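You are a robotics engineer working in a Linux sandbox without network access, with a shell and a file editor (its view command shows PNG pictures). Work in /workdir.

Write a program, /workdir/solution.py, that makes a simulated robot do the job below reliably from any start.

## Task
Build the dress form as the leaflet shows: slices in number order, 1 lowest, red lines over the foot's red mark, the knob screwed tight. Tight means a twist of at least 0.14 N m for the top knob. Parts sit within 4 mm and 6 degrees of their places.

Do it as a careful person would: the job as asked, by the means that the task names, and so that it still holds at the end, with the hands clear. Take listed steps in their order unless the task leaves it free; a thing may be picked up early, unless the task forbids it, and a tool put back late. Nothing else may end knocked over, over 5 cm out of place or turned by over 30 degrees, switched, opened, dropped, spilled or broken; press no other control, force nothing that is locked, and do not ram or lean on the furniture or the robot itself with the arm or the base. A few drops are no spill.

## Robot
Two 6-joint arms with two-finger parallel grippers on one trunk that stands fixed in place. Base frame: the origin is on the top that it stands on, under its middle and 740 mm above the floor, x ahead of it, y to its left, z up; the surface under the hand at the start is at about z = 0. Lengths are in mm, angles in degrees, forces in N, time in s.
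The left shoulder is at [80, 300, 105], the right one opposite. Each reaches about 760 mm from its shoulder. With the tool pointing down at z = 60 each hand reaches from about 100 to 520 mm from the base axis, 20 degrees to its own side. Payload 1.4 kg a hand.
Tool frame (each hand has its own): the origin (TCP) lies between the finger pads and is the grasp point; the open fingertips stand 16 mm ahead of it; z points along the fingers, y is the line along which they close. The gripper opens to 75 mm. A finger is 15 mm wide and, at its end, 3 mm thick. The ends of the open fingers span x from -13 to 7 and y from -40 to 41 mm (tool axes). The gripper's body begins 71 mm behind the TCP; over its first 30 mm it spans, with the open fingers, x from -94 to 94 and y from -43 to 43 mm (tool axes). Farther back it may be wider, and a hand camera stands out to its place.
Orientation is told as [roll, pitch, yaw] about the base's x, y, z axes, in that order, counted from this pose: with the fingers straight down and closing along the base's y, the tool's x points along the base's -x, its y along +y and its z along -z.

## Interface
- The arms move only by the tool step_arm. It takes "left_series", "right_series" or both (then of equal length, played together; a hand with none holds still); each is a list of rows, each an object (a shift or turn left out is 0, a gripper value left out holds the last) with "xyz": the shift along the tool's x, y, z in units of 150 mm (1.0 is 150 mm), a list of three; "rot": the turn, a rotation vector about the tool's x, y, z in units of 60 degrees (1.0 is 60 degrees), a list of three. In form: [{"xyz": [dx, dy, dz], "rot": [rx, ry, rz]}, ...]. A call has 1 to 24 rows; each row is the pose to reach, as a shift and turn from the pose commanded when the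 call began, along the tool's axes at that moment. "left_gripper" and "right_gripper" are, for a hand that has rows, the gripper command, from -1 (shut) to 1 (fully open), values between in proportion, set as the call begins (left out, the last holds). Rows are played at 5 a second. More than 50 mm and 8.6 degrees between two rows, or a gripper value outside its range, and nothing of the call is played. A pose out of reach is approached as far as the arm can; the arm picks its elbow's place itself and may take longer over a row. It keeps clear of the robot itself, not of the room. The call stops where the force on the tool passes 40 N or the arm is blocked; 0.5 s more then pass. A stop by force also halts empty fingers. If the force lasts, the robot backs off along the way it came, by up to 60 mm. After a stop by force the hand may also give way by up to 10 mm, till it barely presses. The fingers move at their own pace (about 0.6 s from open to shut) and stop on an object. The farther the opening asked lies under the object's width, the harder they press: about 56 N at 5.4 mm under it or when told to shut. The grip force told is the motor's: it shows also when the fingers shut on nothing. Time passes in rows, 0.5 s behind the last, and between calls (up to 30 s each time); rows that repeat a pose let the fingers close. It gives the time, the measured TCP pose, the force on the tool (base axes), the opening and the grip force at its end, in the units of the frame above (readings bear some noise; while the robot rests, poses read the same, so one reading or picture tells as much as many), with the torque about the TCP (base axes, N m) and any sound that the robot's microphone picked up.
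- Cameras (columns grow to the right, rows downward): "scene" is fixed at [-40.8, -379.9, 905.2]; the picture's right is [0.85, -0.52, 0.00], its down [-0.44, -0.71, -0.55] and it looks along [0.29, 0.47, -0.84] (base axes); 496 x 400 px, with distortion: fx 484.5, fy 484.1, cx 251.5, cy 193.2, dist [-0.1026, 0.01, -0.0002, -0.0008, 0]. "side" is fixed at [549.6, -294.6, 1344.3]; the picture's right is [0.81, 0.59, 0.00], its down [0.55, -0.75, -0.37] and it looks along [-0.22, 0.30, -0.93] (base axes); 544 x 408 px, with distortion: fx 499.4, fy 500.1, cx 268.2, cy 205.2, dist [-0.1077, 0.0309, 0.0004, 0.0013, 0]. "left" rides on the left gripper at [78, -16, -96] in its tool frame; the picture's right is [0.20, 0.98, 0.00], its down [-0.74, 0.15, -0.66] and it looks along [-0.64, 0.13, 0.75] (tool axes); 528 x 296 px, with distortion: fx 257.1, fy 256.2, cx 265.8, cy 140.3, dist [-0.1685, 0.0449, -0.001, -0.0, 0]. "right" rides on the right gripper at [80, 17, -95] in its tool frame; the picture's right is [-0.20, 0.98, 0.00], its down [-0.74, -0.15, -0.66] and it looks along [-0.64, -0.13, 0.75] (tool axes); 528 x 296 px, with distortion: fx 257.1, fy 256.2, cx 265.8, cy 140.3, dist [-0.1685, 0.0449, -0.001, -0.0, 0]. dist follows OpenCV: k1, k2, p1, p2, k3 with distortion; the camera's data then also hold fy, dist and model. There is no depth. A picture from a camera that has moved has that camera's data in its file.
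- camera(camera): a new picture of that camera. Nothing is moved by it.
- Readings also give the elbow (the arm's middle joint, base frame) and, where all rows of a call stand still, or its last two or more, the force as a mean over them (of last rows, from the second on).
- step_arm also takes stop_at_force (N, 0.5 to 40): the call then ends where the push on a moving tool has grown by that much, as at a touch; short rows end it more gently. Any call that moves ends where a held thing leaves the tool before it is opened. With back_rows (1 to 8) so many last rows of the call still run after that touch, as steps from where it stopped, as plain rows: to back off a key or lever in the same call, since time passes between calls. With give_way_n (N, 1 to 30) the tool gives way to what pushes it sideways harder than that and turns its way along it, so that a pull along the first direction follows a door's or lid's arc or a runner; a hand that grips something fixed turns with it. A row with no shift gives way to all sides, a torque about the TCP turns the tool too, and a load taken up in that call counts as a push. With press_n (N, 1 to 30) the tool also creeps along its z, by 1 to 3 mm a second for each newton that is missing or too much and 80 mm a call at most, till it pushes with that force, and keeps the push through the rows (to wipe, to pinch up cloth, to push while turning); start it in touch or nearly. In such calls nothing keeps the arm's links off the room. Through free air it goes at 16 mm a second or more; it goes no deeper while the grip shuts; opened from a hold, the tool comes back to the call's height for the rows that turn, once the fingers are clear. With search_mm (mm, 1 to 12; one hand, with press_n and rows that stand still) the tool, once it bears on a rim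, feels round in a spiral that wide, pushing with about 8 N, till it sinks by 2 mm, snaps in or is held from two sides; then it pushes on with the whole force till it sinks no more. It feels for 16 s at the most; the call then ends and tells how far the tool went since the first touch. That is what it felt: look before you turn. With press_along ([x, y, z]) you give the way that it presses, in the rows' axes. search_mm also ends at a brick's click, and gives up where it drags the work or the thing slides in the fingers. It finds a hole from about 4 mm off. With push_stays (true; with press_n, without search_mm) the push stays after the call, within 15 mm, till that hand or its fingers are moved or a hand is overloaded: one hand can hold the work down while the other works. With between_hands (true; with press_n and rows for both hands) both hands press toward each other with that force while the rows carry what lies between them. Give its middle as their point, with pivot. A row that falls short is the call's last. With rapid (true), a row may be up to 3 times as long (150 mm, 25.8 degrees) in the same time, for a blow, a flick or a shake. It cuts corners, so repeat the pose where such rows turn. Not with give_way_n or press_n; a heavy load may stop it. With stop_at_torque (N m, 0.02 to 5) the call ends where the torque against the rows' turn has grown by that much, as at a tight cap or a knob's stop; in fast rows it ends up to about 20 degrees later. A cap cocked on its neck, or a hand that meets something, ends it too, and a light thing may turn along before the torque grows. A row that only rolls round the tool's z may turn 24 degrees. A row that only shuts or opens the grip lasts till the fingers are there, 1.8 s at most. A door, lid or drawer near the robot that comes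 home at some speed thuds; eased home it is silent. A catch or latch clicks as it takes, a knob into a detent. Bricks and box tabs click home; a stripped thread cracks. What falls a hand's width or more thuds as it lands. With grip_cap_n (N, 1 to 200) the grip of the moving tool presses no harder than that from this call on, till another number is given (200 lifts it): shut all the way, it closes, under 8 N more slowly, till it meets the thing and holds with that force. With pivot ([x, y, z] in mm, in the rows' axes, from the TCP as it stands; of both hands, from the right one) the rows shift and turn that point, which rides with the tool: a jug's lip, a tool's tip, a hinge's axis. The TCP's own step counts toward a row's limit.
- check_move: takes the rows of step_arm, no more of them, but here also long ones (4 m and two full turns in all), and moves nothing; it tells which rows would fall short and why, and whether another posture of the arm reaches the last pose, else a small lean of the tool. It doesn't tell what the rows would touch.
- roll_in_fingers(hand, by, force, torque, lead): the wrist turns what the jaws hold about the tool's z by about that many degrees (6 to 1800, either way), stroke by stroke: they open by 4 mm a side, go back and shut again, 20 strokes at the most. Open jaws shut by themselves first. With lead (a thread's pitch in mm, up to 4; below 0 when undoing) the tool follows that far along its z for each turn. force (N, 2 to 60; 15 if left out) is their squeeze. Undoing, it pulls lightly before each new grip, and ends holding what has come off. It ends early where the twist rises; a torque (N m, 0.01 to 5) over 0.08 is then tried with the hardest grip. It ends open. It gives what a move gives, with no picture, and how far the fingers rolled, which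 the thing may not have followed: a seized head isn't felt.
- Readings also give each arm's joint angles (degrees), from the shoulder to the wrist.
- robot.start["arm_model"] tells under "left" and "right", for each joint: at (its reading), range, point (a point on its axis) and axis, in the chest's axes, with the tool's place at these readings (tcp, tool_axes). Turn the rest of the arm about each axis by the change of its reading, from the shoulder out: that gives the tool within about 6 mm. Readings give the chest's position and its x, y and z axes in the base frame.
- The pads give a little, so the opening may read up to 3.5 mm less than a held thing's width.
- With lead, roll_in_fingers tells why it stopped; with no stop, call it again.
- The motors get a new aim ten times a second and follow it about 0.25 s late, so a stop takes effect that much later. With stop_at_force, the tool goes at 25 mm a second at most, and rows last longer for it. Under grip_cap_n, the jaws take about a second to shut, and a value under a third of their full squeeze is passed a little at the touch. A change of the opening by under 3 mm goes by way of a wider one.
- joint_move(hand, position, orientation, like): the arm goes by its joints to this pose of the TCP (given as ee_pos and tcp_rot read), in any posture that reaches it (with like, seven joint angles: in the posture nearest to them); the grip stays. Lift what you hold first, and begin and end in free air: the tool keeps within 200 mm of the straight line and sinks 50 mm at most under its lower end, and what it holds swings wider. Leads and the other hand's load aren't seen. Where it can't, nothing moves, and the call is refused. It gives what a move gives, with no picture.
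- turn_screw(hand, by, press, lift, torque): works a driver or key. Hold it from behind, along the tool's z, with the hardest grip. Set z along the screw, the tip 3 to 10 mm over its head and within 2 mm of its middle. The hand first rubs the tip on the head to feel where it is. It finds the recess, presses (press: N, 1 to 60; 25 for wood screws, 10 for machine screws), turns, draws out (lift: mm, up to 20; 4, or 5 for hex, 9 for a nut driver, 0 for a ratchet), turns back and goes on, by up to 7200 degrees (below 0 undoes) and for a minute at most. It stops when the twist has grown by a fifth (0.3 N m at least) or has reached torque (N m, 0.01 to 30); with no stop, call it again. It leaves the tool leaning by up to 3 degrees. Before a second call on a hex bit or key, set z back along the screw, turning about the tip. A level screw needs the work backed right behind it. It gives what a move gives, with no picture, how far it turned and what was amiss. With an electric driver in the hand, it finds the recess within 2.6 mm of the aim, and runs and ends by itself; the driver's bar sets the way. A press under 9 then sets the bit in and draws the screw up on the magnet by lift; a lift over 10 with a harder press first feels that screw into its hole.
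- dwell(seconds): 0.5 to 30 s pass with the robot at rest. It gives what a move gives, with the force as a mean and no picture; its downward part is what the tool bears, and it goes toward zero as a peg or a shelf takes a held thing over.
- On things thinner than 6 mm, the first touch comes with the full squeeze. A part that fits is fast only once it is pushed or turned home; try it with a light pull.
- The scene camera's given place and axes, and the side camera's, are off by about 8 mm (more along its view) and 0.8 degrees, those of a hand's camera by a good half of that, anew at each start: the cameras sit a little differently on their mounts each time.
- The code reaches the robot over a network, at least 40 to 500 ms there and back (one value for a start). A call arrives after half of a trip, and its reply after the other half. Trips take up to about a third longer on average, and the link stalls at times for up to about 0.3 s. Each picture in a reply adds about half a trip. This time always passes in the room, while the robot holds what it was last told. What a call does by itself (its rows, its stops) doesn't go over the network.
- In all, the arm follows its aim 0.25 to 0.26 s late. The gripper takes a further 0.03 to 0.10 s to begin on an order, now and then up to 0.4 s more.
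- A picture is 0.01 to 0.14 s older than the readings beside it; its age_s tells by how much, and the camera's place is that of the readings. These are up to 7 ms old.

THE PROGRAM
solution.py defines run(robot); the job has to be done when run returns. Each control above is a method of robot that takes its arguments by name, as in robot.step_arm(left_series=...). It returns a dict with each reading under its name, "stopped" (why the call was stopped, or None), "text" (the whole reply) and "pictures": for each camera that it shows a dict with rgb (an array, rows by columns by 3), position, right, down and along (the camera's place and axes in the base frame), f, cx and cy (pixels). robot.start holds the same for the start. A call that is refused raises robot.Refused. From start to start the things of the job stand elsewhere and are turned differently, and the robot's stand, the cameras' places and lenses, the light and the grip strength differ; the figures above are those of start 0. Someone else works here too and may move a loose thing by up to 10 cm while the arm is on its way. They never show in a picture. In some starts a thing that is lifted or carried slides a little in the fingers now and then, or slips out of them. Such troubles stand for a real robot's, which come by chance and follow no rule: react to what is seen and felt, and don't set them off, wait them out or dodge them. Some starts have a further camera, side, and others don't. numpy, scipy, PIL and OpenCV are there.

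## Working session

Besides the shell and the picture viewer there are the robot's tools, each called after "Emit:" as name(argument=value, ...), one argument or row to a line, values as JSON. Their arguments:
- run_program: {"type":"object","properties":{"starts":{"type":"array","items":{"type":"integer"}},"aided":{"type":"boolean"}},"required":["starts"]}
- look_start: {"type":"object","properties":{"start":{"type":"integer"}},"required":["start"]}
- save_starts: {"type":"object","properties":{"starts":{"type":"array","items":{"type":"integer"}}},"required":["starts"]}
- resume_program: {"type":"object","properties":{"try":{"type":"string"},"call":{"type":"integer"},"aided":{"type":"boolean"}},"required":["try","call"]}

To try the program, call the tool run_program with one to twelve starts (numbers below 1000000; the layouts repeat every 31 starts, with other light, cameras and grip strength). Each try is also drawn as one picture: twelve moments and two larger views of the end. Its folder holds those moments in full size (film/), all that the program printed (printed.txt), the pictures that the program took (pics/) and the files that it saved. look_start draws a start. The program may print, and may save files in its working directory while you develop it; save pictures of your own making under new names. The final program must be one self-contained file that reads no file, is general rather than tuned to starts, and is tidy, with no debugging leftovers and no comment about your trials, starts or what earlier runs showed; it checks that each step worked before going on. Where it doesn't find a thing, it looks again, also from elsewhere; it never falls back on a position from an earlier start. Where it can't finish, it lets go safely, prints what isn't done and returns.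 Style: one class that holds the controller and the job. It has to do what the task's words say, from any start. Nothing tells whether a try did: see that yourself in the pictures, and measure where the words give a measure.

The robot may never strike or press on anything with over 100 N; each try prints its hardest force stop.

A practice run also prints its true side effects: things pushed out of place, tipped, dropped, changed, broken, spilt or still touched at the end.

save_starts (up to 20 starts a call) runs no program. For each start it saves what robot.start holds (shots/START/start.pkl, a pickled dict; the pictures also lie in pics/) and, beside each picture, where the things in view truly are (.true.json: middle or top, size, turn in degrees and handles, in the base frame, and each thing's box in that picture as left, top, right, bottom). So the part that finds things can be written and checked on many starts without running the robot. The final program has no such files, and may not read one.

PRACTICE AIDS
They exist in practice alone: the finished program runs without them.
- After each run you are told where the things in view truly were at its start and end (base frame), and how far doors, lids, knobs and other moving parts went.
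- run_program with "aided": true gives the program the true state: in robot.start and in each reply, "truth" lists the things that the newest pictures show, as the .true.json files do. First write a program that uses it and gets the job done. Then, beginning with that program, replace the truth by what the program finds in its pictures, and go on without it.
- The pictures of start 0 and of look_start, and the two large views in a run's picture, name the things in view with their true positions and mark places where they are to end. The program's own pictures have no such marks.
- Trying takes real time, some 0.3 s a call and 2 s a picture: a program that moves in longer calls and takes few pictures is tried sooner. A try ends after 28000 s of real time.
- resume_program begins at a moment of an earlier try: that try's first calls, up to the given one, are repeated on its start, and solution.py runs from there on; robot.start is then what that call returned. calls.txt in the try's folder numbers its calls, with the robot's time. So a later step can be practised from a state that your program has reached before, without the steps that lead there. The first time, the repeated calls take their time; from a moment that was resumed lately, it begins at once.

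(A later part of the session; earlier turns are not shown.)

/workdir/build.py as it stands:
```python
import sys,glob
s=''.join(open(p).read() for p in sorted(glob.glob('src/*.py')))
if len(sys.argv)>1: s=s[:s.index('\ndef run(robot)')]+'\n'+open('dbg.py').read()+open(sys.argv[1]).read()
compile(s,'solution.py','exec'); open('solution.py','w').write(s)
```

Emit:
run_program(
  starts=[100,101,102,103,104,105,106],
  aided=false,
)

```text
start 100: the program ran to its end; ended at 2092 s after 1057 calls; force stops 0; side effects: none; picture: runs/036_start100/film.png
truly, at the start (base frame, mm): dress form foot middle [344.0, 62.0, 125.0], turned 6.0 degrees; turned stem middle [421.0, 167.0, 16.0], turned 111.0 degrees; hem plate middle [489.0, 324.0, 5.0], turned -53.0 degrees; number one slice middle [314.0, -124.0, 9.0], turned -172.0 degrees; number two slice middle [378.0, 304.0, 9.0], turned -105.0 degrees; number three slice middle [191.0, 169.0, 9.0], turned -169.0 degrees; number four slice middle [231.0, 254.0, 9.0], turned -171.0 degrees; number five slice middle [133.0, -24.0, 9.0], turned -119.0 degrees; number six slice middle [472.0, 76.0, 9.0], turned -99.0 degrees; number seven slice middle [170.0, 78.0, 9.0], turned -154.0 degrees; number eight slice middle [343.0, 187.0, 9.0], turned 98.0 degrees; number nine slice middle [474.0, -22.0, 9.0], turned -3.0 degrees; pale neck middle [378.0, -250.0, 9.0], turned -80.0 degrees; brass collar middle [400.0, -114.0, 5.0], turned -82.0 degrees; top knob middle [227.0, -123.0, 14.0], turned -84.0 degrees; peg rail middle [330.0, -326.0, 22.0], turned 0.0 degrees
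truly, at the end (base frame, mm): dress form foot middle [352.0, 65.0, 125.0], turned 111.0 degrees; turned stem middle [352.0, 65.0, 36.0], turned 76.0 degrees; hem plate middle [352.0, 65.0, 56.0], turned -180.0 degrees; number one slice middle [351.0, 65.0, 69.0], turned 111.0 degrees; number two slice middle [351.0, 65.0, 86.0], turned 112.0 degrees; number three slice middle [352.0, 65.0, 103.0], turned 111.0 degrees; number four slice middle [353.0, 66.0, 120.0], turned 112.0 degrees; number five slice middle [353.0, 66.0, 137.0], turned 111.0 degrees; number six slice middle [356.0, 66.0, 154.0], turned 110.0 degrees; number seven slice middle [355.0, 66.0, 171.0], turned 112.0 degrees; number eight slice middle [354.0, 66.0, 188.0], turned 111.0 degrees; number nine slice middle [351.0, 65.0, 205.0], turned 112.0 degrees; pale neck middle [352.0, 65.0, 222.0], turned 119.0 degrees; brass collar middle [353.0, 65.0, 236.0], turned -135.0 degrees; top knob middle [352.0, 65.0, 255.0], turned -64.0 degrees; folded yellow t-shirt middle [316.0, 501.0, 30.0], turned -89.0 degrees
the neck is not on the rod; trying again
The dress form is built and its knob is tight.

start 101: the program ran to its end; ended at 1400 s after 797 calls; force stops 0; side effects: none; picture: runs/036_start101/film.png
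truly, at the start (base frame, mm): dress form foot middle [341.0, 245.0, 125.0], turned -87.0 degrees; turned stem middle [343.0, 395.0, 16.0], turned -172.0 degrees; hem plate middle [497.0, 541.0, 5.0], turned 147.0 degrees; number one slice middle [465.0, -6.0, 9.0], turned -156.0 degrees; number two slice middle [453.0, 447.0, 9.0], turned 23.0 degrees; number three slice middle [194.0, 363.0, 9.0], turned -9.0 degrees; number four slice middle [175.0, 462.0, 9.0], turned 175.0 degrees; number five slice middle [283.0, 149.0, 9.0], turned -5.0 degrees; number six slice middle [122.0, 3.0, 9.0], turned 57.0 degrees; number seven slice middle [294.0, 58.0, 9.0], turned 15.0 degrees; number eight slice middle [186.0, 193.0, 9.0], turned -53.0 degrees; number nine slice middle [477.0, 317.0, 9.0], turned 66.0 degrees; pale neck middle [224.0, -18.0, 9.0], turned -176.0 degrees; brass collar middle [401.0, 129.0, 5.0], turned 67.0 degrees; top knob middle [377.0, -7.0, 14.0], turned 48.0 degrees; peg rail middle [330.0, -262.0, 22.0], turned 0.0 degrees
truly, at the end (base frame, mm): dress form foot middle [343.0, 255.0, 125.0], turned 173.0 degrees; turned stem middle [343.0, 256.0, 36.0], turned 96.0 degrees; hem plate middle [343.0, 255.0, 56.0], turned 54.0 degrees; number one slice middle [342.0, 254.0, 69.0], turned 174.0 degrees; number two slice middle [343.0, 254.0, 86.0], turned 174.0 degrees; number three slice middle [343.0, 255.0, 103.0], turned 174.0 degrees; number four slice middle [343.0, 256.0, 120.0], turned 174.0 degrees; number five slice middle [343.0, 256.0, 137.0], turned 174.0 degrees; number six slice middle [343.0, 259.0, 154.0], turned 174.0 degrees; number seven slice middle [343.0, 259.0, 171.0], turned 174.0 degrees; number eight slice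 middle [343.0, 257.0, 188.0], turned 174.0 degrees; number nine slice middle [343.0, 255.0, 205.0], turned 176.0 degrees; pale neck middle [343.0, 256.0, 222.0], turned -140.0 degrees; brass collar middle [342.0, 255.0, 236.0], turned 71.0 degrees; top knob middle [343.0, 255.0, 255.0], turned 63.0 degrees; stepped cheek middle [305.0, -615.0, 84.0], turned -90.0 degrees
The dress form is built and its knob is tight.

start 102: the program ran to its end; ended at 1453 s after 901 calls; force stops 0; side effects: none; picture: runs/036_start102/film.png
truly, at the start (base frame, mm): dress form foot middle [178.0, 39.0, 125.0], turned 74.0 degrees; turned stem middle [425.0, 93.0, 16.0], turned 160.0 degrees; hem plate middle [476.0, 248.0, 5.0], turned 92.0 degrees; number one slice middle [367.0, -69.0, 9.0], turned -94.0 degrees; number two slice middle [373.0, 281.0, 9.0], turned 113.0 degrees; number three slice middle [152.0, 177.0, 9.0], turned 149.0 degrees; number four slice middle [235.0, 271.0, 9.0], turned 166.0 degrees; number five slice middle [334.0, 25.0, 9.0], turned -89.0 degrees; number six slice middle [443.0, -224.0, 9.0], turned 168.0 degrees; number seven slice middle [273.0, -120.0, 9.0], turned -62.0 degrees; number eight slice middle [323.0, 174.0, 9.0], turned 11.0 degrees; number nine slice middle [434.0, 162.0, 9.0], turned 175.0 degrees; pale neck middle [473.0, 36.0, 9.0], turned -171.0 degrees; brass collar middle [177.0, -118.0, 5.0], turned -149.0 degrees; top knob middle [397.0, 35.0, 14.0], turned -109.0 degrees; peg rail middle [330.0, -326.0, 22.0], turned 0.0 degrees
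truly, at the end (base frame, mm): dress form foot middle [176.0, 40.0, 125.0], turned 68.0 degrees; turned stem middle [176.0, 41.0, 36.0], turned 179.0 degrees; hem plate middle [176.0, 40.0, 56.0], turned -8.0 degrees; number one slice middle [175.0, 41.0, 69.0], turned 69.0 degrees; number two slice middle [175.0, 40.0, 86.0], turned 69.0 degrees; number three slice middle [176.0, 40.0, 103.0], turned 68.0 degrees; number four slice middle [177.0, 40.0, 120.0], turned 68.0 degrees; number five slice middle [178.0, 40.0, 137.0], turned 68.0 degrees; number six slice middle [180.0, 39.0, 154.0], turned 67.0 degrees; number seven slice middle [179.0, 39.0, 171.0], turned 66.0 degrees; number eight slice middle [178.0, 39.0, 188.0], turned 65.0 degrees; number nine slice middle [176.0, 41.0, 205.0], turned 65.0 degrees; pale neck middle [177.0, 40.0, 222.0], turned 126.0 degrees; brass collar middle [177.0, 40.0, 236.0], turned -35.0 degrees; top knob middle [176.0, 40.0, 255.0], turned -104.0 degrees; folded yellow t-shirt middle [316.0, 501.0, 30.0], turned -89.0 degrees
The dress form is built and its knob is tight.

start 103: the program ran to its end; ended at 1310 s after 770 calls; force stops 0; side effects: none; picture: runs/036_start103/film.png
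truly, at the start (base frame, mm): dress form foot middle [314.0, 351.0, 125.0], turned -89.0 degrees; turned stem middle [135.0, 602.0, 16.0], turned -53.0 degrees; hem plate middle [252.0, 631.0, 5.0], turned -46.0 degrees; number one slice middle [421.0, 239.0, 9.0], turned 76.0 degrees; number two slice middle [442.0, 583.0, 9.0], turned 163.0 degrees; number three slice middle [347.0, 490.0, 9.0], turned -177.0 degrees; number four slice middle [222.0, 486.0, 9.0], turned 160.0 degrees; number five slice middle [148.0, 371.0, 9.0], turned 18.0 degrees; number six slice middle [370.0, 70.0, 9.0], turned 23.0 degrees; number seven slice middle [197.0, 74.0, 9.0], turned 124.0 degrees; number eight slice middle [497.0, 448.0, 9.0], turned 89.0 degrees; number nine slice middle [418.0, 388.0, 9.0], turned -95.0 degrees; pale neck middle [277.0, 175.0, 9.0], turned -10.0 degrees; brass collar middle [498.0, 178.0, 5.0], turned -52.0 degrees; top knob middle [317.0, 235.0, 14.0], turned 171.0 degrees; name bar middle [455.0, -340.0, 11.0], turned -90.0 degrees
truly, at the end (base frame, mm): dress form foot middle [313.0, 359.0, 125.0], turned -171.0 degrees; turned stem middle [313.0, 359.0, 36.0], turned -143.0 degrees; hem plate middle [313.0, 359.0, 56.0], turned -149.0 degrees; number one slice middle [313.0, 357.0, 69.0], turned -170.0 degrees; number two slice middle [314.0, 357.0, 86.0], turned -170.0 degrees; number three slice middle [313.0, 358.0, 103.0], turned -170.0 degrees; number four slice middle [313.0, 359.0, 120.0], turned -171.0 degrees; number five slice middle [314.0, 360.0, 137.0], turned -170.0 degrees; number six slice middle [313.0, 362.0, 154.0], turned -170.0 degrees; number seven slice middle [313.0, 361.0, 171.0], turned -170.0 degrees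; number eight slice middle [313.0, 360.0, 188.0], turned -170.0 degrees; number nine slice middle [314.0, 358.0, 205.0], turned -170.0 degrees; pale neck middle [314.0, 359.0, 222.0], turned -10.0 degrees; brass collar middle [314.0, 359.0, 236.0], turned -49.0 degrees; top knob middle [313.0, 359.0, 255.0], turned 160.0 degrees; stepped cheek middle [305.0, -567.0, 84.0], turned -90.0 degrees
the left arm was stopped; trying again
the slice 7 is not where it was; trying again
The dress form is built and its knob is tight.

start 104: the program ran to its end; ended at 470 s after 243 calls; force stops 0; side effects: none; picture: runs/036_start104/film.png
truly, at the start (base frame, mm): dress form foot middle [319.0, 25.0, 125.0], turned -86.0 degrees; turned stem middle [230.0, 327.0, 16.0], turned -49.0 degrees; hem plate middle [464.0, 248.0, 5.0], turned 27.0 degrees; number one slice middle [487.0, -215.0, 9.0], turned 56.0 degrees; number two slice middle [378.0, 285.0, 9.0], turned -99.0 degrees; number three slice middle [157.0, 173.0, 9.0], turned 107.0 degrees; number four slice middle [249.0, 222.0, 9.0], turned -175.0 degrees; number five slice middle [271.0, -207.0, 9.0], turned 21.0 degrees; number six slice middle [183.0, -60.0, 9.0], turned -38.0 degrees; number seven slice middle [143.0, -176.0, 9.0], turned 78.0 degrees; number eight slice middle [325.0, 141.0, 9.0], turned 171.0 degrees; number nine slice middle [457.0, 59.0, 9.0], turned -145.0 degrees; pale neck middle [306.0, -144.0, 9.0], turned 84.0 degrees; brass collar middle [429.0, -48.0, 5.0], turned 127.0 degrees; top knob middle [285.0, -67.0, 14.0], turned -143.0 degrees; peg rail middle [330.0, -326.0, 22.0], turned 0.0 degrees
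truly, at the end (base frame, mm): dress form foot middle [321.0, 26.0, 125.0], turned 151.0 degrees; turned stem middle [184.0, 297.0, 16.0], turned -50.0 degrees; hem plate middle [464.0, 248.0, 5.0], turned 27.0 degrees; number one slice middle [487.0, -215.0, 9.0], turned 56.0 degrees; number two slice middle [378.0, 285.0, 9.0], turned -99.0 degrees; number three slice middle [157.0, 173.0, 9.0], turned 107.0 degrees; number four slice middle [249.0, 222.0, 9.0], turned -175.0 degrees; number five slice middle [271.0, -207.0, 9.0], turned 21.0 degrees; number six slice middle [183.0, -60.0, 9.0], turned -38.0 degrees; number seven slice middle [143.0, -176.0, 9.0], turned 78.0 degrees; number eight slice middle [325.0, 141.0, 9.0], turned 171.0 degrees; number nine slice middle [457.0, 59.0, 9.0], turned -145.0 degrees; pale neck middle [306.0, -144.0, 9.0], turned 84.0 degrees; brass collar middle [429.0, -48.0, 5.0], turned 127.0 degrees; top knob middle [285.0, -67.0, 14.0], turned -143.0 degrees; folded yellow t-shirt middle [316.0, 501.0, 30.0], turned -89.0 degrees
the stem is not where it was; trying again
the left arm found no free way; trying again
the left arm was stopped; trying again
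the left arm was stopped; trying again
the stem is not where it was; trying again
Stopped: the stem is not where it was. Not done: stem, hem plate, slice 1, slice 2, slice 3, slice 4, slice 5, slice 6, slice 7, slice 8, slice 9, neck, collar, knob, tightening the knob.

start 105: the program ran to its end; ended at 366 s after 98 calls; force stops 0; side effects: none; picture: runs/036_start105/film.png
truly, at the start (base frame, mm): dress form foot middle [119.0, 153.0, 125.0], turned -162.0 degrees; turned stem middle [350.0, 252.0, 16.0], turned 133.0 degrees; hem plate middle [483.0, 495.0, 5.0], turned 11.0 degrees; number one slice middle [283.0, 58.0, 9.0], turned -3.0 degrees; number two slice middle [175.0, 329.0, 9.0], turned -82.0 degrees; number three slice middle [359.0, 531.0, 9.0], turned 139.0 degrees; number four slice middle [173.0, 424.0, 9.0], turned -174.0 degrees; number five slice middle [370.0, 402.0, 9.0], turned -114.0 degrees; number six slice middle [131.0, -41.0, 9.0], turned 30.0 degrees; number seven slice middle [361.0, -31.0, 9.0], turned 171.0 degrees; number eight slice middle [415.0, 64.0, 9.0], turned 80.0 degrees; number nine slice middle [430.0, 193.0, 9.0], turned -107.0 degrees; pale neck middle [255.0, 279.0, 9.0], turned -39.0 degrees; brass collar middle [448.0, -49.0, 5.0], turned -7.0 degrees; top knob middle [272.0, 221.0, 14.0], turned -150.0 degrees; peg rail middle [330.0, -262.0, 22.0], turned 0.0 degrees
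truly, at the end (base frame, mm): dress form foot middle [119.0, 153.0, 125.0], turned -162.0 degrees; turned stem middle [350.0, 252.0, 16.0], turned 133.0 degrees; hem plate middle [483.0, 495.0, 5.0], turned 11.0 degrees; number one slice middle [283.0, 58.0, 9.0], turned -3.0 degrees; number two slice middle [175.0, 329.0, 9.0], turned -82.0 degrees; number three slice middle [359.0, 531.0, 9.0], turned 139.0 degrees; number four slice middle [173.0, 424.0, 9.0], turned -174.0 degrees; number five slice middle [370.0, 402.0, 9.0], turned -114.0 degrees; number six slice middle [131.0, -41.0, 9.0], turned 30.0 degrees; number seven slice middle [361.0, -31.0, 9.0], turned 171.0 degrees; number eight slice middle [415.0, 64.0, 9.0], turned 80.0 degrees; number nine slice middle [430.0, 193.0, 9.0], turned -107.0 degrees; pale neck middle [255.0, 279.0, 9.0], turned -39.0 degrees; brass collar middle [448.0, -49.0, 5.0], turned -7.0 degrees; top knob middle [272.0, 221.0, 14.0], turned -150.0 degrees; stepped cheek middle [305.0, -615.0, 84.0], turned -90.0 degrees
the left arm found no free way; trying again
the left arm found no free way; trying again
the left arm found no free way; trying again
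the left arm found no free way; trying again
the left arm found no free way; trying again
Stopped: the left arm found no free way. Not done: stem, hem plate, slice 1, slice 2, slice 3, slice 4, slice 5, slice 6, slice 7, slice 8, slice 9, neck, collar, knob, tightening the knob.

start 106: the program ran to its end; ended at 1422 s after 777 calls; force stops 0; side effects: none; picture: runs/036_start106/film.png
truly, at the start (base frame, mm): dress form foot middle [305.0, 450.0, 125.0], turned -90.0 degrees; turned stem middle [307.0, 677.0, 16.0], turned 121.0 degrees; hem plate middle [398.0, 691.0, 5.0], turned -128.0 degrees; number one slice middle [418.0, 243.0, 9.0], turned 131.0 degrees; number two slice middle [215.0, 736.0, 9.0], turned -150.0 degrees; number three slice middle [423.0, 439.0, 9.0], turned -19.0 degrees; number four slice middle [214.0, 609.0, 9.0], turned 160.0 degrees; number five slice middle [225.0, 321.0, 9.0], turned -128.0 degrees; number six slice middle [191.0, 433.0, 9.0], turned 108.0 degrees; number seven slice middle [217.0, 151.0, 9.0], turned 88.0 degrees; number eight slice middle [360.0, 585.0, 9.0], turned -169.0 degrees; number nine slice middle [470.0, 518.0, 9.0], turned 5.0 degrees; pale neck middle [329.0, 231.0, 9.0], turned 1.0 degrees; brass collar middle [385.0, 351.0, 5.0], turned 16.0 degrees; top knob middle [504.0, 388.0, 14.0], turned 0.0 degrees; name bar middle [455.0, -240.0, 11.0], turned -90.0 degrees
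truly, at the end (base frame, mm): dress form foot middle [299.0, 453.0, 125.0], turned -134.0 degrees; turned stem middle [299.0, 453.0, 36.0], turned 118.0 degrees; hem plate middle [299.0, 453.0, 56.0], turned -149.0 degrees; number one slice middle [300.0, 452.0, 69.0], turned -133.0 degrees; number two slice middle [300.0, 452.0, 86.0], turned -134.0 degrees; number three slice middle [300.0, 453.0, 103.0], turned -133.0 degrees; number four slice middle [299.0, 453.0, 120.0], turned -133.0 degrees; number five slice middle [298.0, 454.0, 137.0], turned -133.0 degrees; number six slice middle [297.0, 456.0, 154.0], turned -133.0 degrees; number seven slice middle [297.0, 455.0, 171.0], turned -132.0 degrees; number eight slice middle [298.0, 455.0, 188.0], turned -132.0 degrees; number nine slice middle [300.0, 453.0, 205.0], turned -134.0 degrees; pale neck middle [299.0, 453.0, 222.0], turned 38.0 degrees; brass collar middle [299.0, 453.0, 236.0], turned 34.0 degrees; top knob middle [299.0, 453.0, 255.0], turned 19.0 degrees; stepped cheek middle [305.0, -467.0, 84.0], turned -90.0 degrees
The dress form is built and its knob is tight.
```

```bash
cd /workdir; ls runs/036_start104 runs/036_start105; ls runs/036_start104/pics | tail -80 | tr '\n' ' '; cut -c1-200 runs/036_start105/calls.txt | tail -50; cat dbg.py; cat d1.py d7.py; cat lg.py
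```

```text
runs/036_start104:
calls.txt
film
film.png
pics
printed.txt
solution.py

runs/036_start105:
calls.txt
film
film.png
pics
printed.txt
solution.py
172_left.json 172_left.png 174_left.json 174_left.png 177_left.json 177_left.png 179_left.json 179_left.png 181_left.json 181_left.png 183_left.json 183_left.png 193_left.json 193_left.png 195_left.json 195_left.png 200_left.json 200_left.png 202_left.json 202_left.png 207_left.json 207_left.png 210_right.json 210_right.png 212_right.json 212_right.png 214_right.json 214_right.png 216_right.json 216_right.png 219_right.json 219_right.png 221_right.json 221_right.png 224_right.json 224_right.png 226_right.json 226_right.png 228_right.json 228_right.png 230_right.json 230_right.png 233_right.json 233_right.png 235_right.json 235_right.png 239_left.json 239_left.png 241_left.json 241_left.png 243_left.json 243_left.png 246_left.json 246_left.png 248_left.json 248_left.png 250_left.json 250_left.png 253_left.json 253_left.png 255_left.json 255_left.png 257_left.json 257_left.png 259_left.json 259_left.png 262_left.json 262_left.png 264_left.json 264_left.png 267_left.json 267_left.png 269_left.json 269_left.png 271_left.json 271_left.png 273_left.json 273_left.png 277_left.json 277_left.png 49 78.7 s camera
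50 80.3 s step_arm
51 80.4 s camera
52 82.3 s step_arm
53 82.3 s camera
54 84.0 s step_arm
55 84.1 s camera
56 119.5 s step_arm
57 121.1 s step_arm
58 126.5 s step_arm
59 126.5 s camera
60 128.0 s step_arm
61 128.1 s camera
62 134.6 s step_arm
63 135.6 s step_arm
64 171.0 s step_arm
65 171.8 s step_arm
66 171.9 s camera
67 173.4 s step_arm
68 173.5 s camera
69 179.7 s step_arm
70 181.1 s step_arm
71 216.5 s step_arm
72 217.3 s step_arm
73 217.4 s camera
74 218.9 s step_arm
75 218.9 s camera
76 225.0 s step_arm
77 226.4 s step_arm
78 261.8 s step_arm
79 262.7 s step_arm
80 262.8 s camera
81 264.3 s step_arm
82 264.4 s camera
83 270.6 s step_arm
84 272.0 s step_arm
85 307.4 s step_arm
86 308.8 s step_arm
87 308.9 s camera
88 310.4 s step_arm
89 310.5 s camera
90 316.8 s step_arm
91 318.3 s step_arm
92 353.7 s step_arm
93 355.2 s step_arm
94 355.3 s camera
95 357.4 s step_arm
96 357.5 s camera
97 363.5 s step_arm
98 365.6 s step_arm
import pickle,time,traceback,os,json
np.set_printoptions(precision=1,suppress=True,linewidth=200)
NM={'dress form foot':'foot','turned stem':'stem','hem plate':'hem plate','pale neck':'neck','brass collar':'collar','top knob':'knob'}
NM.update({f'number {w} slice':f'slice {i+1}' for i,w in enumerate('one two three four five six seven eight nine'.split())})
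class Tap:
    def __init__(s,r,n=0): s.r=r; s.n=n; s.start=r.start; s.Refused=r.Refused; s.T={}; s.calls=[]; s.take(r.start)
    def take(s,rep):
        for t in rep.get('truth') or []: s.T[NM.get(t['name'],t['name'])]=t
    def __getattr__(s,k):
        def f(**a):
            s.n+=1; rep=getattr(s.r,k)(**a); s.take(rep)
            s.calls.append((s.n,k,{x:y for x,y in a.items() if 'series' not in x},{x:y for x,y in rep.items() if x not in('pictures','truth')}))
            if rep.get('stopped') or any('out of reach' in x for x in rep): s.stops=s.__dict__.get('stops',0)+1; s.stops<6 and print('  !call',s.n,str(rep.get('stopped'))[:70],[rep[x][:70] for x in rep if 'reach' in x])
            if k!='camera':
                for x in rep:
                    if 'sound' in x or 'heard' in x or 'microphone' in x: s.sounds=getattr(s,'sounds',[]) if 'sounds' in s.__dict__ else []; s.sounds.append((s.n,rep[x]))
            return rep
        return f
KEEP='snags way aim aim_lost held stacked known first_scores builder table room first_places state spread mount posture random'.split()
class Dbg(DressFormBuilder):
    verbose=0
    def __init__(s,robot,snap=None):
        s.log=[]; s.out=open('detail.txt','w')
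        if snap:
            d=pickle.load(open(snap,'rb')); robot.start.setdefault('pictures',{}); robot.start['pictures']=d['pics']
        DressFormBuilder.__init__(s,Tap(robot,d['n'] if snap else 0)); s.pics={h:{k:v for k,v in robot.start['pictures'][h].items() if k!='rgb'} for h in SIDE}
        if snap: s.__dict__.update(d['vars']); s.reading=dict(d['reading'],**{k:v for k,v in robot.start.items() if k!='pictures'})
    def say(s,*a): print(s.robot.n,*a,file=s.out,flush=True)
    def snap(s,tag): pickle.dump(dict(n=s.robot.n,pics=s.pics,reading={k:v for k,v in s.reading.items() if k!='pictures'},vars={k:getattr(s,k) for k in KEEP+[x for x in getattr(s,'more',[])] if hasattr(s,k)}),open('snap_%s_%d.pkl'%(tag.replace(' ',''),s.robot.n),'wb'))
    def look(s,hand):
        v=DressFormBuilder.look(s,hand); import copy,sys
        s.log.append(dict(n=s.robot.n,hand=hand,by=sys._getframe(1).f_code.co_name,picture={k:x for k,x in v.picture.items() if k!='rgb'},way=v.way,opening=v.opening,state=s.state.copy(),spread=s.spread.copy(),posture=dict(s.posture),held=copy.deepcopy(s.held),known=set(s.known),stacked=list(s.stacked),truth=dict(s.robot.T)))
        return v
    def observe(s,view,name):
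        p0=s.relative(view,name)[0] if s.verbose else 0; f=DressFormBuilder.observe(s,view,name)
        if s.verbose: s.say('   see',name,None if f is None else 'sc %.2f ag %.2f sh %.2f %s %s'%(f.score,f.agreement,f.share,f.point-p0,'' if f.good else 'BAD'))
        return f
    def find(s,*a):
        v,s.verbose=s.verbose,0; r=DressFormBuilder.find(s,*a); s.verbose=v; s.say('find',a[0],r,s.state[s.slots[a[0]]],s.first_scores.get(a[0])); return r
    def measure_load(s,view,*x):
        h=view.hand; p0,a0=s.load_pose(h); f=DressFormBuilder.measure_load(s,view,*x); p,a=s.load_pose(h); t=s.robot.T.get(s.held[h].name); A=s.pose(h)[1]@a
        s.say('   load sc %.2f ag %.2f'%(f.score,f.agreement),'moved',p-p0,to_rotvec(a@a0.T),'tilt %.1f'%np.degrees(np.arccos(A[2,2])),'true',t and t['tilt'],'w %.1f'%s.opening(h)); return f
    def play(s,h,*a,**k):
        ok=DressFormBuilder.play(s,h,*a,**k); s.robot.calls[-1][3]['aim']=s.aim[h].copy(); s.robot.calls[-1][3]['q']=s.joints(h); s.robot.calls[-1][3]['by']=(lambda f:(f.f_back if f.f_code.co_name=='follow' else f).f_code.co_name)(__import__('sys')._getframe(1)); return ok
    def pick(s,*a): s.say('pick',*a,s.state[s.slots[a[1]]]); s.picks=getattr(s,'picks',0)+1; return DressFormBuilder.pick(s,*a)
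    def drag(s,*a): s.say('drag',*a[:3],s.state[s.slots[a[1]]]); print('  drag',a[1]); return DressFormBuilder.drag(s,*a)
    def put_down(s,*a): s.say('put',*a); return DressFormBuilder.put_down(s,*a)
    def move_foot(s,*a): s.say('move foot',s.state[s.slots['foot']],*a[:3],a[3][0,2],a[3][-1]); return DressFormBuilder.move_foot(s,*a)
    def lower(s,height,offset):
        ok=DressFormBuilder.lower(s,height,offset); h=s.builder; held=s.held[h]; p,A=s.place('foot')
        e=(s.load_place(h)-p-height*UP)@(A@rot(2,held.yaw+held.turn)); s.say('   lower',round(height),offset,ok,e); s.blocks=getattr(s,'blocks',0)+(not ok and held.name!='knob'); return ok
    def held_gap(s):
        g=DressFormBuilder.held_gap(s); T=s.robot.T; s.say('   heldgap %.1f z %.1f'%(g,s.load_place(s.builder)[2]),'knob' in T and 'collar' in T and np.array(T['knob']['centre'])-T['collar']['centre']); return g
    def wiggle(s,*a):
        DressFormBuilder.wiggle(s,*a); s.say('   wiggle',a,'z %.1f'%s.load_place(s.builder)[2])
    def settle(s,h,p,a,**k):
        n=s.robot.n; DressFormBuilder.settle(s,h,p,a,**k); s.say('   settle',s.robot.n-n,'%.1f'%length(s.pose(h)[0]-p))
    def knob_gap(s):
        g=DressFormBuilder.knob_gap(s); T=s.robot.T; s.say('   gap %.1f'%g,'knob' in T and (T['knob']['centre'],T['knob']['yaw'],T['knob']['tilt'],T['slice 9']['yaw'])); return g
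    def turn_knob(s,tw,f):
        n=len(tw); r=DressFormBuilder.turn_knob(s,tw,f); s.say('stroke',f,r,tw[n:]); s.tw=tw; return r
    def explore(s):
        DressFormBuilder.explore(s); s.verbose=1; T=s.robot.T
        print('found',len(s.known),'missing',set(THINGS)-s.known,'hands',s.fit_hands(),'off',{n:int(length(s.place(n)[0][:2]-T[n]['centre'][:2])) for n in s.known if n in T and length(s.place(n)[0][:2]-T[n]['centre'][:2])>8})
    def persist(s,step,*a):
        tag=a[0] if a else step.__name__; s.snap(tag); s.say('=====',tag); s.picks=s.blocks=0
        r=DressFormBuilder.persist(s,step,*a); s.sum=getattr(s,'sum','')+' %s:%d/%d'%(tag[:2]+tag[-1],s.picks,s.blocks); return r
    def done(s):
        print('picks/blocks',getattr(s,'sum',''),'calls',s.robot.n,'t',s.reading.get('t'),'twists',getattr(s,'tw',[])[-5:])
        pickle.dump(s.log,open('log.pkl','wb')); pickle.dump(s.robot.calls,open('calls.pkl','wb')); s.snap('end')
def guarded(B,f):
    try: f()
    except Exception: traceback.print_exc()
    finally: B.done()
def run(robot):
    B=Dbg(robot); guarded(B,B.build)
def run(robot):
    B=Dbg(robot,'/workdir/runs/028_start48/snap_slice9_469.pkl'); B.verbose=1
    def f():
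        for n in ['slice 9']: B.persist(B.stack,n)
    guarded(B,f)
from dev import *
from PIL import Image
import copy,types
class Log:
    def __init__(s,run):
        run='runs/'+run if not run.startswith('runs') else run
        s.run=run; s.L={e['n']:e for e in pickle.load(open(run+'/log.pkl','rb'))}; s.C={c[0]:c for c in pickle.load(open(run+'/calls.pkl','rb'))}
        d=pickle.load(open(glob.glob(run+'/snap_end*')[0],'rb')); R=types.SimpleNamespace(start=dict(d['reading'],pictures=d['pics'])); R.camera=lambda camera:{'pictures':{camera:s.pic}}
        s.B=DressFormBuilder(R); s.B.__dict__.update(d['vars']); s.off=None
    def snap(s,tag):
        d=pickle.load(open(sorted(glob.glob(s.run+'/snap_%s*'%tag))[-1],'rb')); s.B.__dict__.update(d['vars']); s.B.reading.update(d['reading']); return s.B
    def rgb(s,n):
        if s.off is None:
            F=sorted([f for f in glob.glob(s.run+'/pics/*.png') if 'scene' not in f],key=lambda f:int(os.path.basename(f).split('_')[0])); s.off=dict(zip(sorted(s.L)[::-1],F[::-1]))
        return np.array(Image.open(s.off[n]).convert('RGB'))
    def view(s,n,restore=True):
        e=s.L[n]; B=s.B; h=e['hand']
        if restore:
            for k in('state','spread','posture'): setattr(B,k,copy.deepcopy(e[k]))
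        for k in('held','known','stacked'): setattr(B,k,copy.deepcopy(e[k]))
        s.pic=dict(e['picture'],rgb=s.rgb(n)); B.way[h]=e['way']; B.reading.update(s.C[max(k for k in s.C if k<=n and s.C[k][1]!='camera')][3]); B.reading[h+'_grip_width']=e['opening']
        return B.look(h)
    def calls(s,a,b,h='left'):
        for n in range(a,b+1):
            _,k,arg,r=s.C[n]
            if k=='camera': print(n,'cam'); continue
            print(n,k[:5],{x.replace(h+'_',''):(round(y,2) if isinstance(y,float) else y) for x,y in arg.items() if x not in('like','position','orientation')},'t',r['t'],r[h+'_ee_pos'],r[h+'_tcp_rot'],'F',r[h+'_force'],'w',r[h+'_grip_width'],r['stopped'] or '')
    def show(s,ns,cols=3,sc=1.0,gam=.7):
        sheet([cv2.putText(cv2.resize((255*(s.rgb(n)[...,::-1]/255.)**gam).astype(np.uint8),None,fx=sc,fy=sc),str(n),(4,16),0,.6,(0,255,255),2) for n in ns],cols)
```

View /workdir/runs/036_start104/film.png

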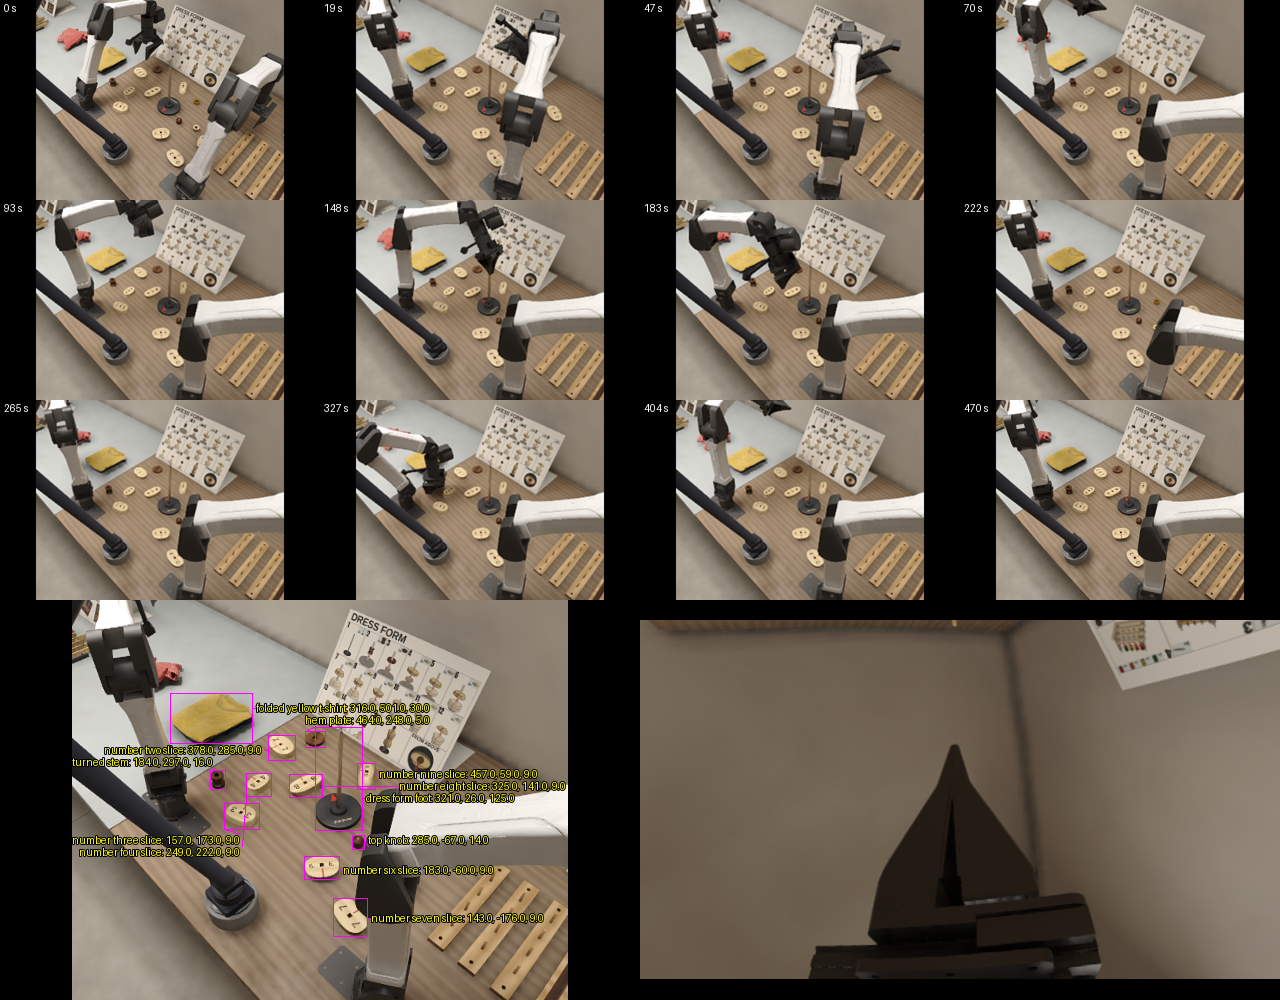

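View /workdir/runs/036_start105/film.png

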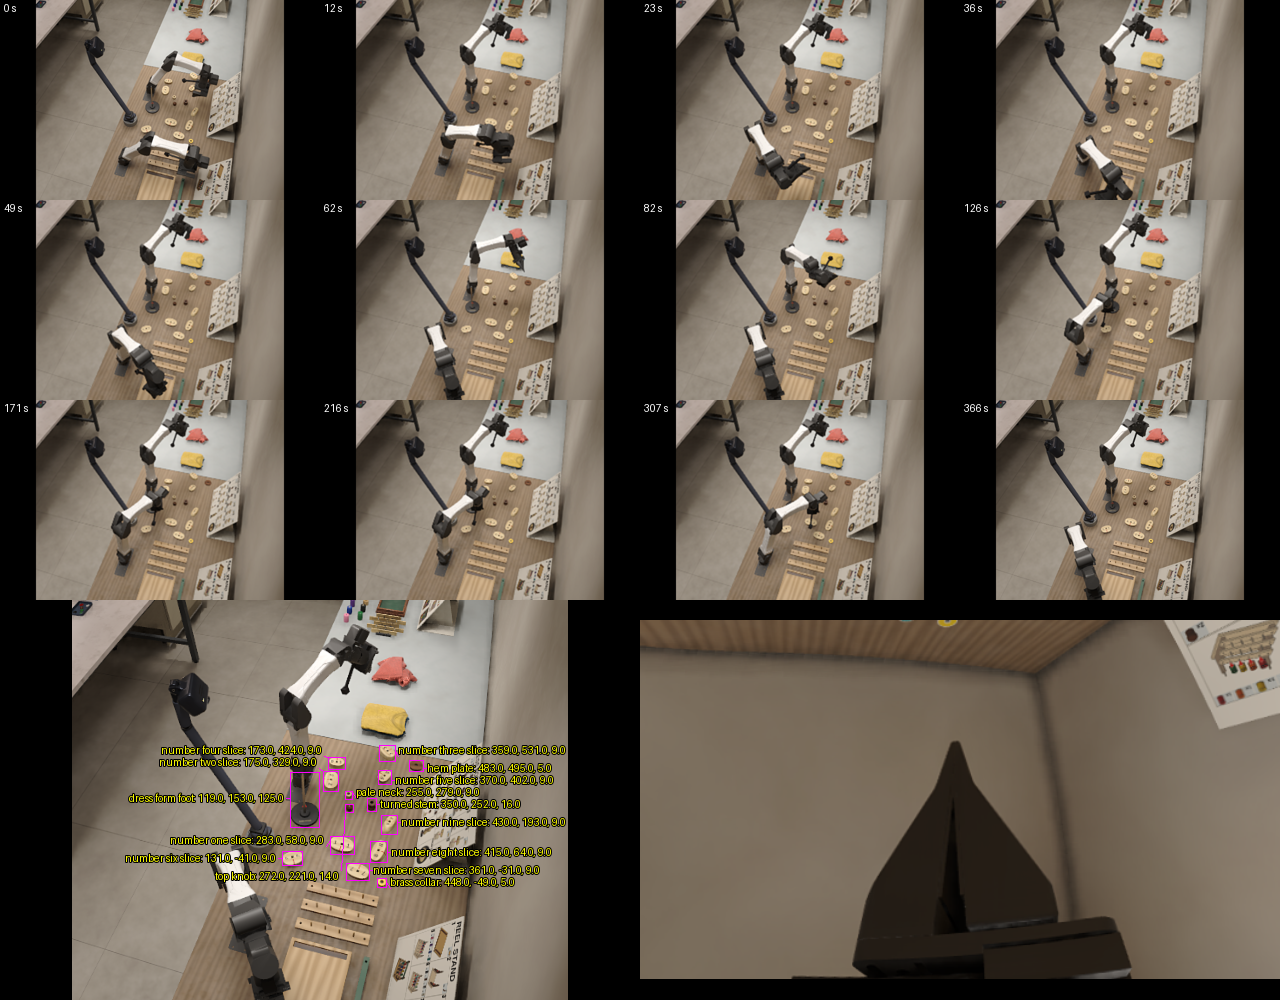

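```bash
cd /workdir && cp solution.py v/solution_036.py && python3 build.py d1.py
```

```text
(no output)
```

Emit:
run_program(
  starts=[104,105],
  aided=true,
)

```text
start 104: the program ran to its end; ended at 1522 s after 857 calls; force stops 0; side effects: none; picture: runs/037_start104/film.png
truly, at the start (base frame, mm): dress form foot middle [319.0, 25.0, 125.0], turned -86.0 degrees; turned stem middle [230.0, 327.0, 16.0], turned -49.0 degrees; hem plate middle [464.0, 248.0, 5.0], turned 27.0 degrees; number one slice middle [487.0, -215.0, 9.0], turned 56.0 degrees; number two slice middle [378.0, 285.0, 9.0], turned -99.0 degrees; number three slice middle [157.0, 173.0, 9.0], turned 107.0 degrees; number four slice middle [249.0, 222.0, 9.0], turned -175.0 degrees; number five slice middle [271.0, -207.0, 9.0], turned 21.0 degrees; number six slice middle [183.0, -60.0, 9.0], turned -38.0 degrees; number seven slice middle [143.0, -176.0, 9.0], turned 78.0 degrees; number eight slice middle [325.0, 141.0, 9.0], turned 171.0 degrees; number nine slice middle [457.0, 59.0, 9.0], turned -145.0 degrees; pale neck middle [306.0, -144.0, 9.0], turned 84.0 degrees; brass collar middle [429.0, -48.0, 5.0], turned 127.0 degrees; top knob middle [285.0, -67.0, 14.0], turned -143.0 degrees; peg rail middle [330.0, -326.0, 22.0], turned 0.0 degrees
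truly, at the end (base frame, mm): dress form foot middle [322.0, 30.0, 125.0], turned 140.0 degrees; turned stem middle [322.0, 30.0, 36.0], turned -130.0 degrees; hem plate middle [322.0, 29.0, 56.0], turned -21.0 degrees; number one slice middle [321.0, 29.0, 69.0], turned 141.0 degrees; number two slice middle [321.0, 28.0, 86.0], turned 141.0 degrees; number three slice middle [321.0, 29.0, 103.0], turned 142.0 degrees; number four slice middle [322.0, 29.0, 120.0], turned 140.0 degrees; number five slice middle [323.0, 30.0, 137.0], turned 141.0 degrees; number six slice middle [324.0, 32.0, 154.0], turned 141.0 degrees; number seven slice middle [324.0, 32.0, 171.0], turned 142.0 degrees; number eight slice middle [323.0, 31.0, 188.0], turned 142.0 degrees; number nine slice middle [321.0, 29.0, 205.0], turned 142.0 degrees; pale neck middle [322.0, 30.0, 222.0], turned 85.0 degrees; brass collar middle [322.0, 30.0, 236.0], turned 164.0 degrees; top knob middle [322.0, 30.0, 255.0], turned -163.0 degrees; folded yellow t-shirt middle [316.0, 501.0, 30.0], turned -89.0 degrees
found 15 missing set() hands ['left', 'right'] off {}
the stem is not where it was; trying again
  !call 450 None ["row 4 (row 4: the arm would meet the robot's body; short by 4.0 mm and"]
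the left arm was stopped; trying again
The dress form is built and its knob is tight.
picks/blocks  set:0/0 stm:2/0 hee:1/0 sl1:2/0 sl2:1/0 sl3:2/0 sl4:2/0 sl5:2/0 sl6:2/0 sl7:2/0 sl8:1/0 sl9:1/0 nek:1/0 cor:1/0 fib:1/0 calls 857 t 1522.1 twists [0.01, 0.04, 0.14, 0.27, 0.33]

start 105: the program ran to its end; ended at 1368 s after 811 calls; force stops 0; side effects: none; picture: runs/037_start105/film.png
truly, at the start (base frame, mm): dress form foot middle [119.0, 153.0, 125.0], turned -162.0 degrees; turned stem middle [350.0, 252.0, 16.0], turned 133.0 degrees; hem plate middle [483.0, 495.0, 5.0], turned 11.0 degrees; number one slice middle [283.0, 58.0, 9.0], turned -3.0 degrees; number two slice middle [175.0, 329.0, 9.0], turned -82.0 degrees; number three slice middle [359.0, 531.0, 9.0], turned 139.0 degrees; number four slice middle [173.0, 424.0, 9.0], turned -174.0 degrees; number five slice middle [370.0, 402.0, 9.0], turned -114.0 degrees; number six slice middle [131.0, -41.0, 9.0], turned 30.0 degrees; number seven slice middle [361.0, -31.0, 9.0], turned 171.0 degrees; number eight slice middle [415.0, 64.0, 9.0], turned 80.0 degrees; number nine slice middle [430.0, 193.0, 9.0], turned -107.0 degrees; pale neck middle [255.0, 279.0, 9.0], turned -39.0 degrees; brass collar middle [448.0, -49.0, 5.0], turned -7.0 degrees; top knob middle [272.0, 221.0, 14.0], turned -150.0 degrees; peg rail middle [330.0, -262.0, 22.0], turned 0.0 degrees
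truly, at the end (base frame, mm): dress form foot middle [154.0, 135.0, 125.0], turned 110.0 degrees; turned stem middle [154.0, 135.0, 36.0], turned 80.0 degrees; hem plate middle [154.0, 134.0, 56.0], turned -106.0 degrees; number one slice middle [153.0, 134.0, 69.0], turned 110.0 degrees; number two slice middle [153.0, 134.0, 86.0], turned 110.0 degrees; number three slice middle [154.0, 134.0, 103.0], turned 110.0 degrees; number four slice middle [154.0, 135.0, 120.0], turned 110.0 degrees; number five slice middle [155.0, 135.0, 137.0], turned 110.0 degrees; number six slice middle [158.0, 136.0, 154.0], turned 110.0 degrees; number seven slice middle [157.0, 136.0, 171.0], turned 111.0 degrees; number eight slice middle [156.0, 135.0, 188.0], turned 109.0 degrees; number nine slice middle [153.0, 134.0, 205.0], turned 110.0 degrees; pale neck middle [154.0, 135.0, 222.0], turned -53.0 degrees; brass collar middle [154.0, 135.0, 236.0], turned -48.0 degrees; top knob middle [154.0, 135.0, 255.0], turned -163.0 degrees; stepped cheek middle [305.0, -615.0, 84.0], turned -90.0 degrees
found 15 missing set() hands ['left', 'right'] off {}
  drag slice 3
The dress form is built and its knob is tight.
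picks/blocks  set:0/0 stm:1/0 hee:1/0 sl1:2/0 sl2:2/0 sl3:2/0 sl4:2/0 sl5:1/0 sl6:1/0 sl7:1/0 sl8:1/0 sl9:1/0 nek:1/0 cor:1/0 fib:1/0 calls 811 t 1368.0 twists [0.0, 0.05, 0.09, 0.22, 0.37]
```

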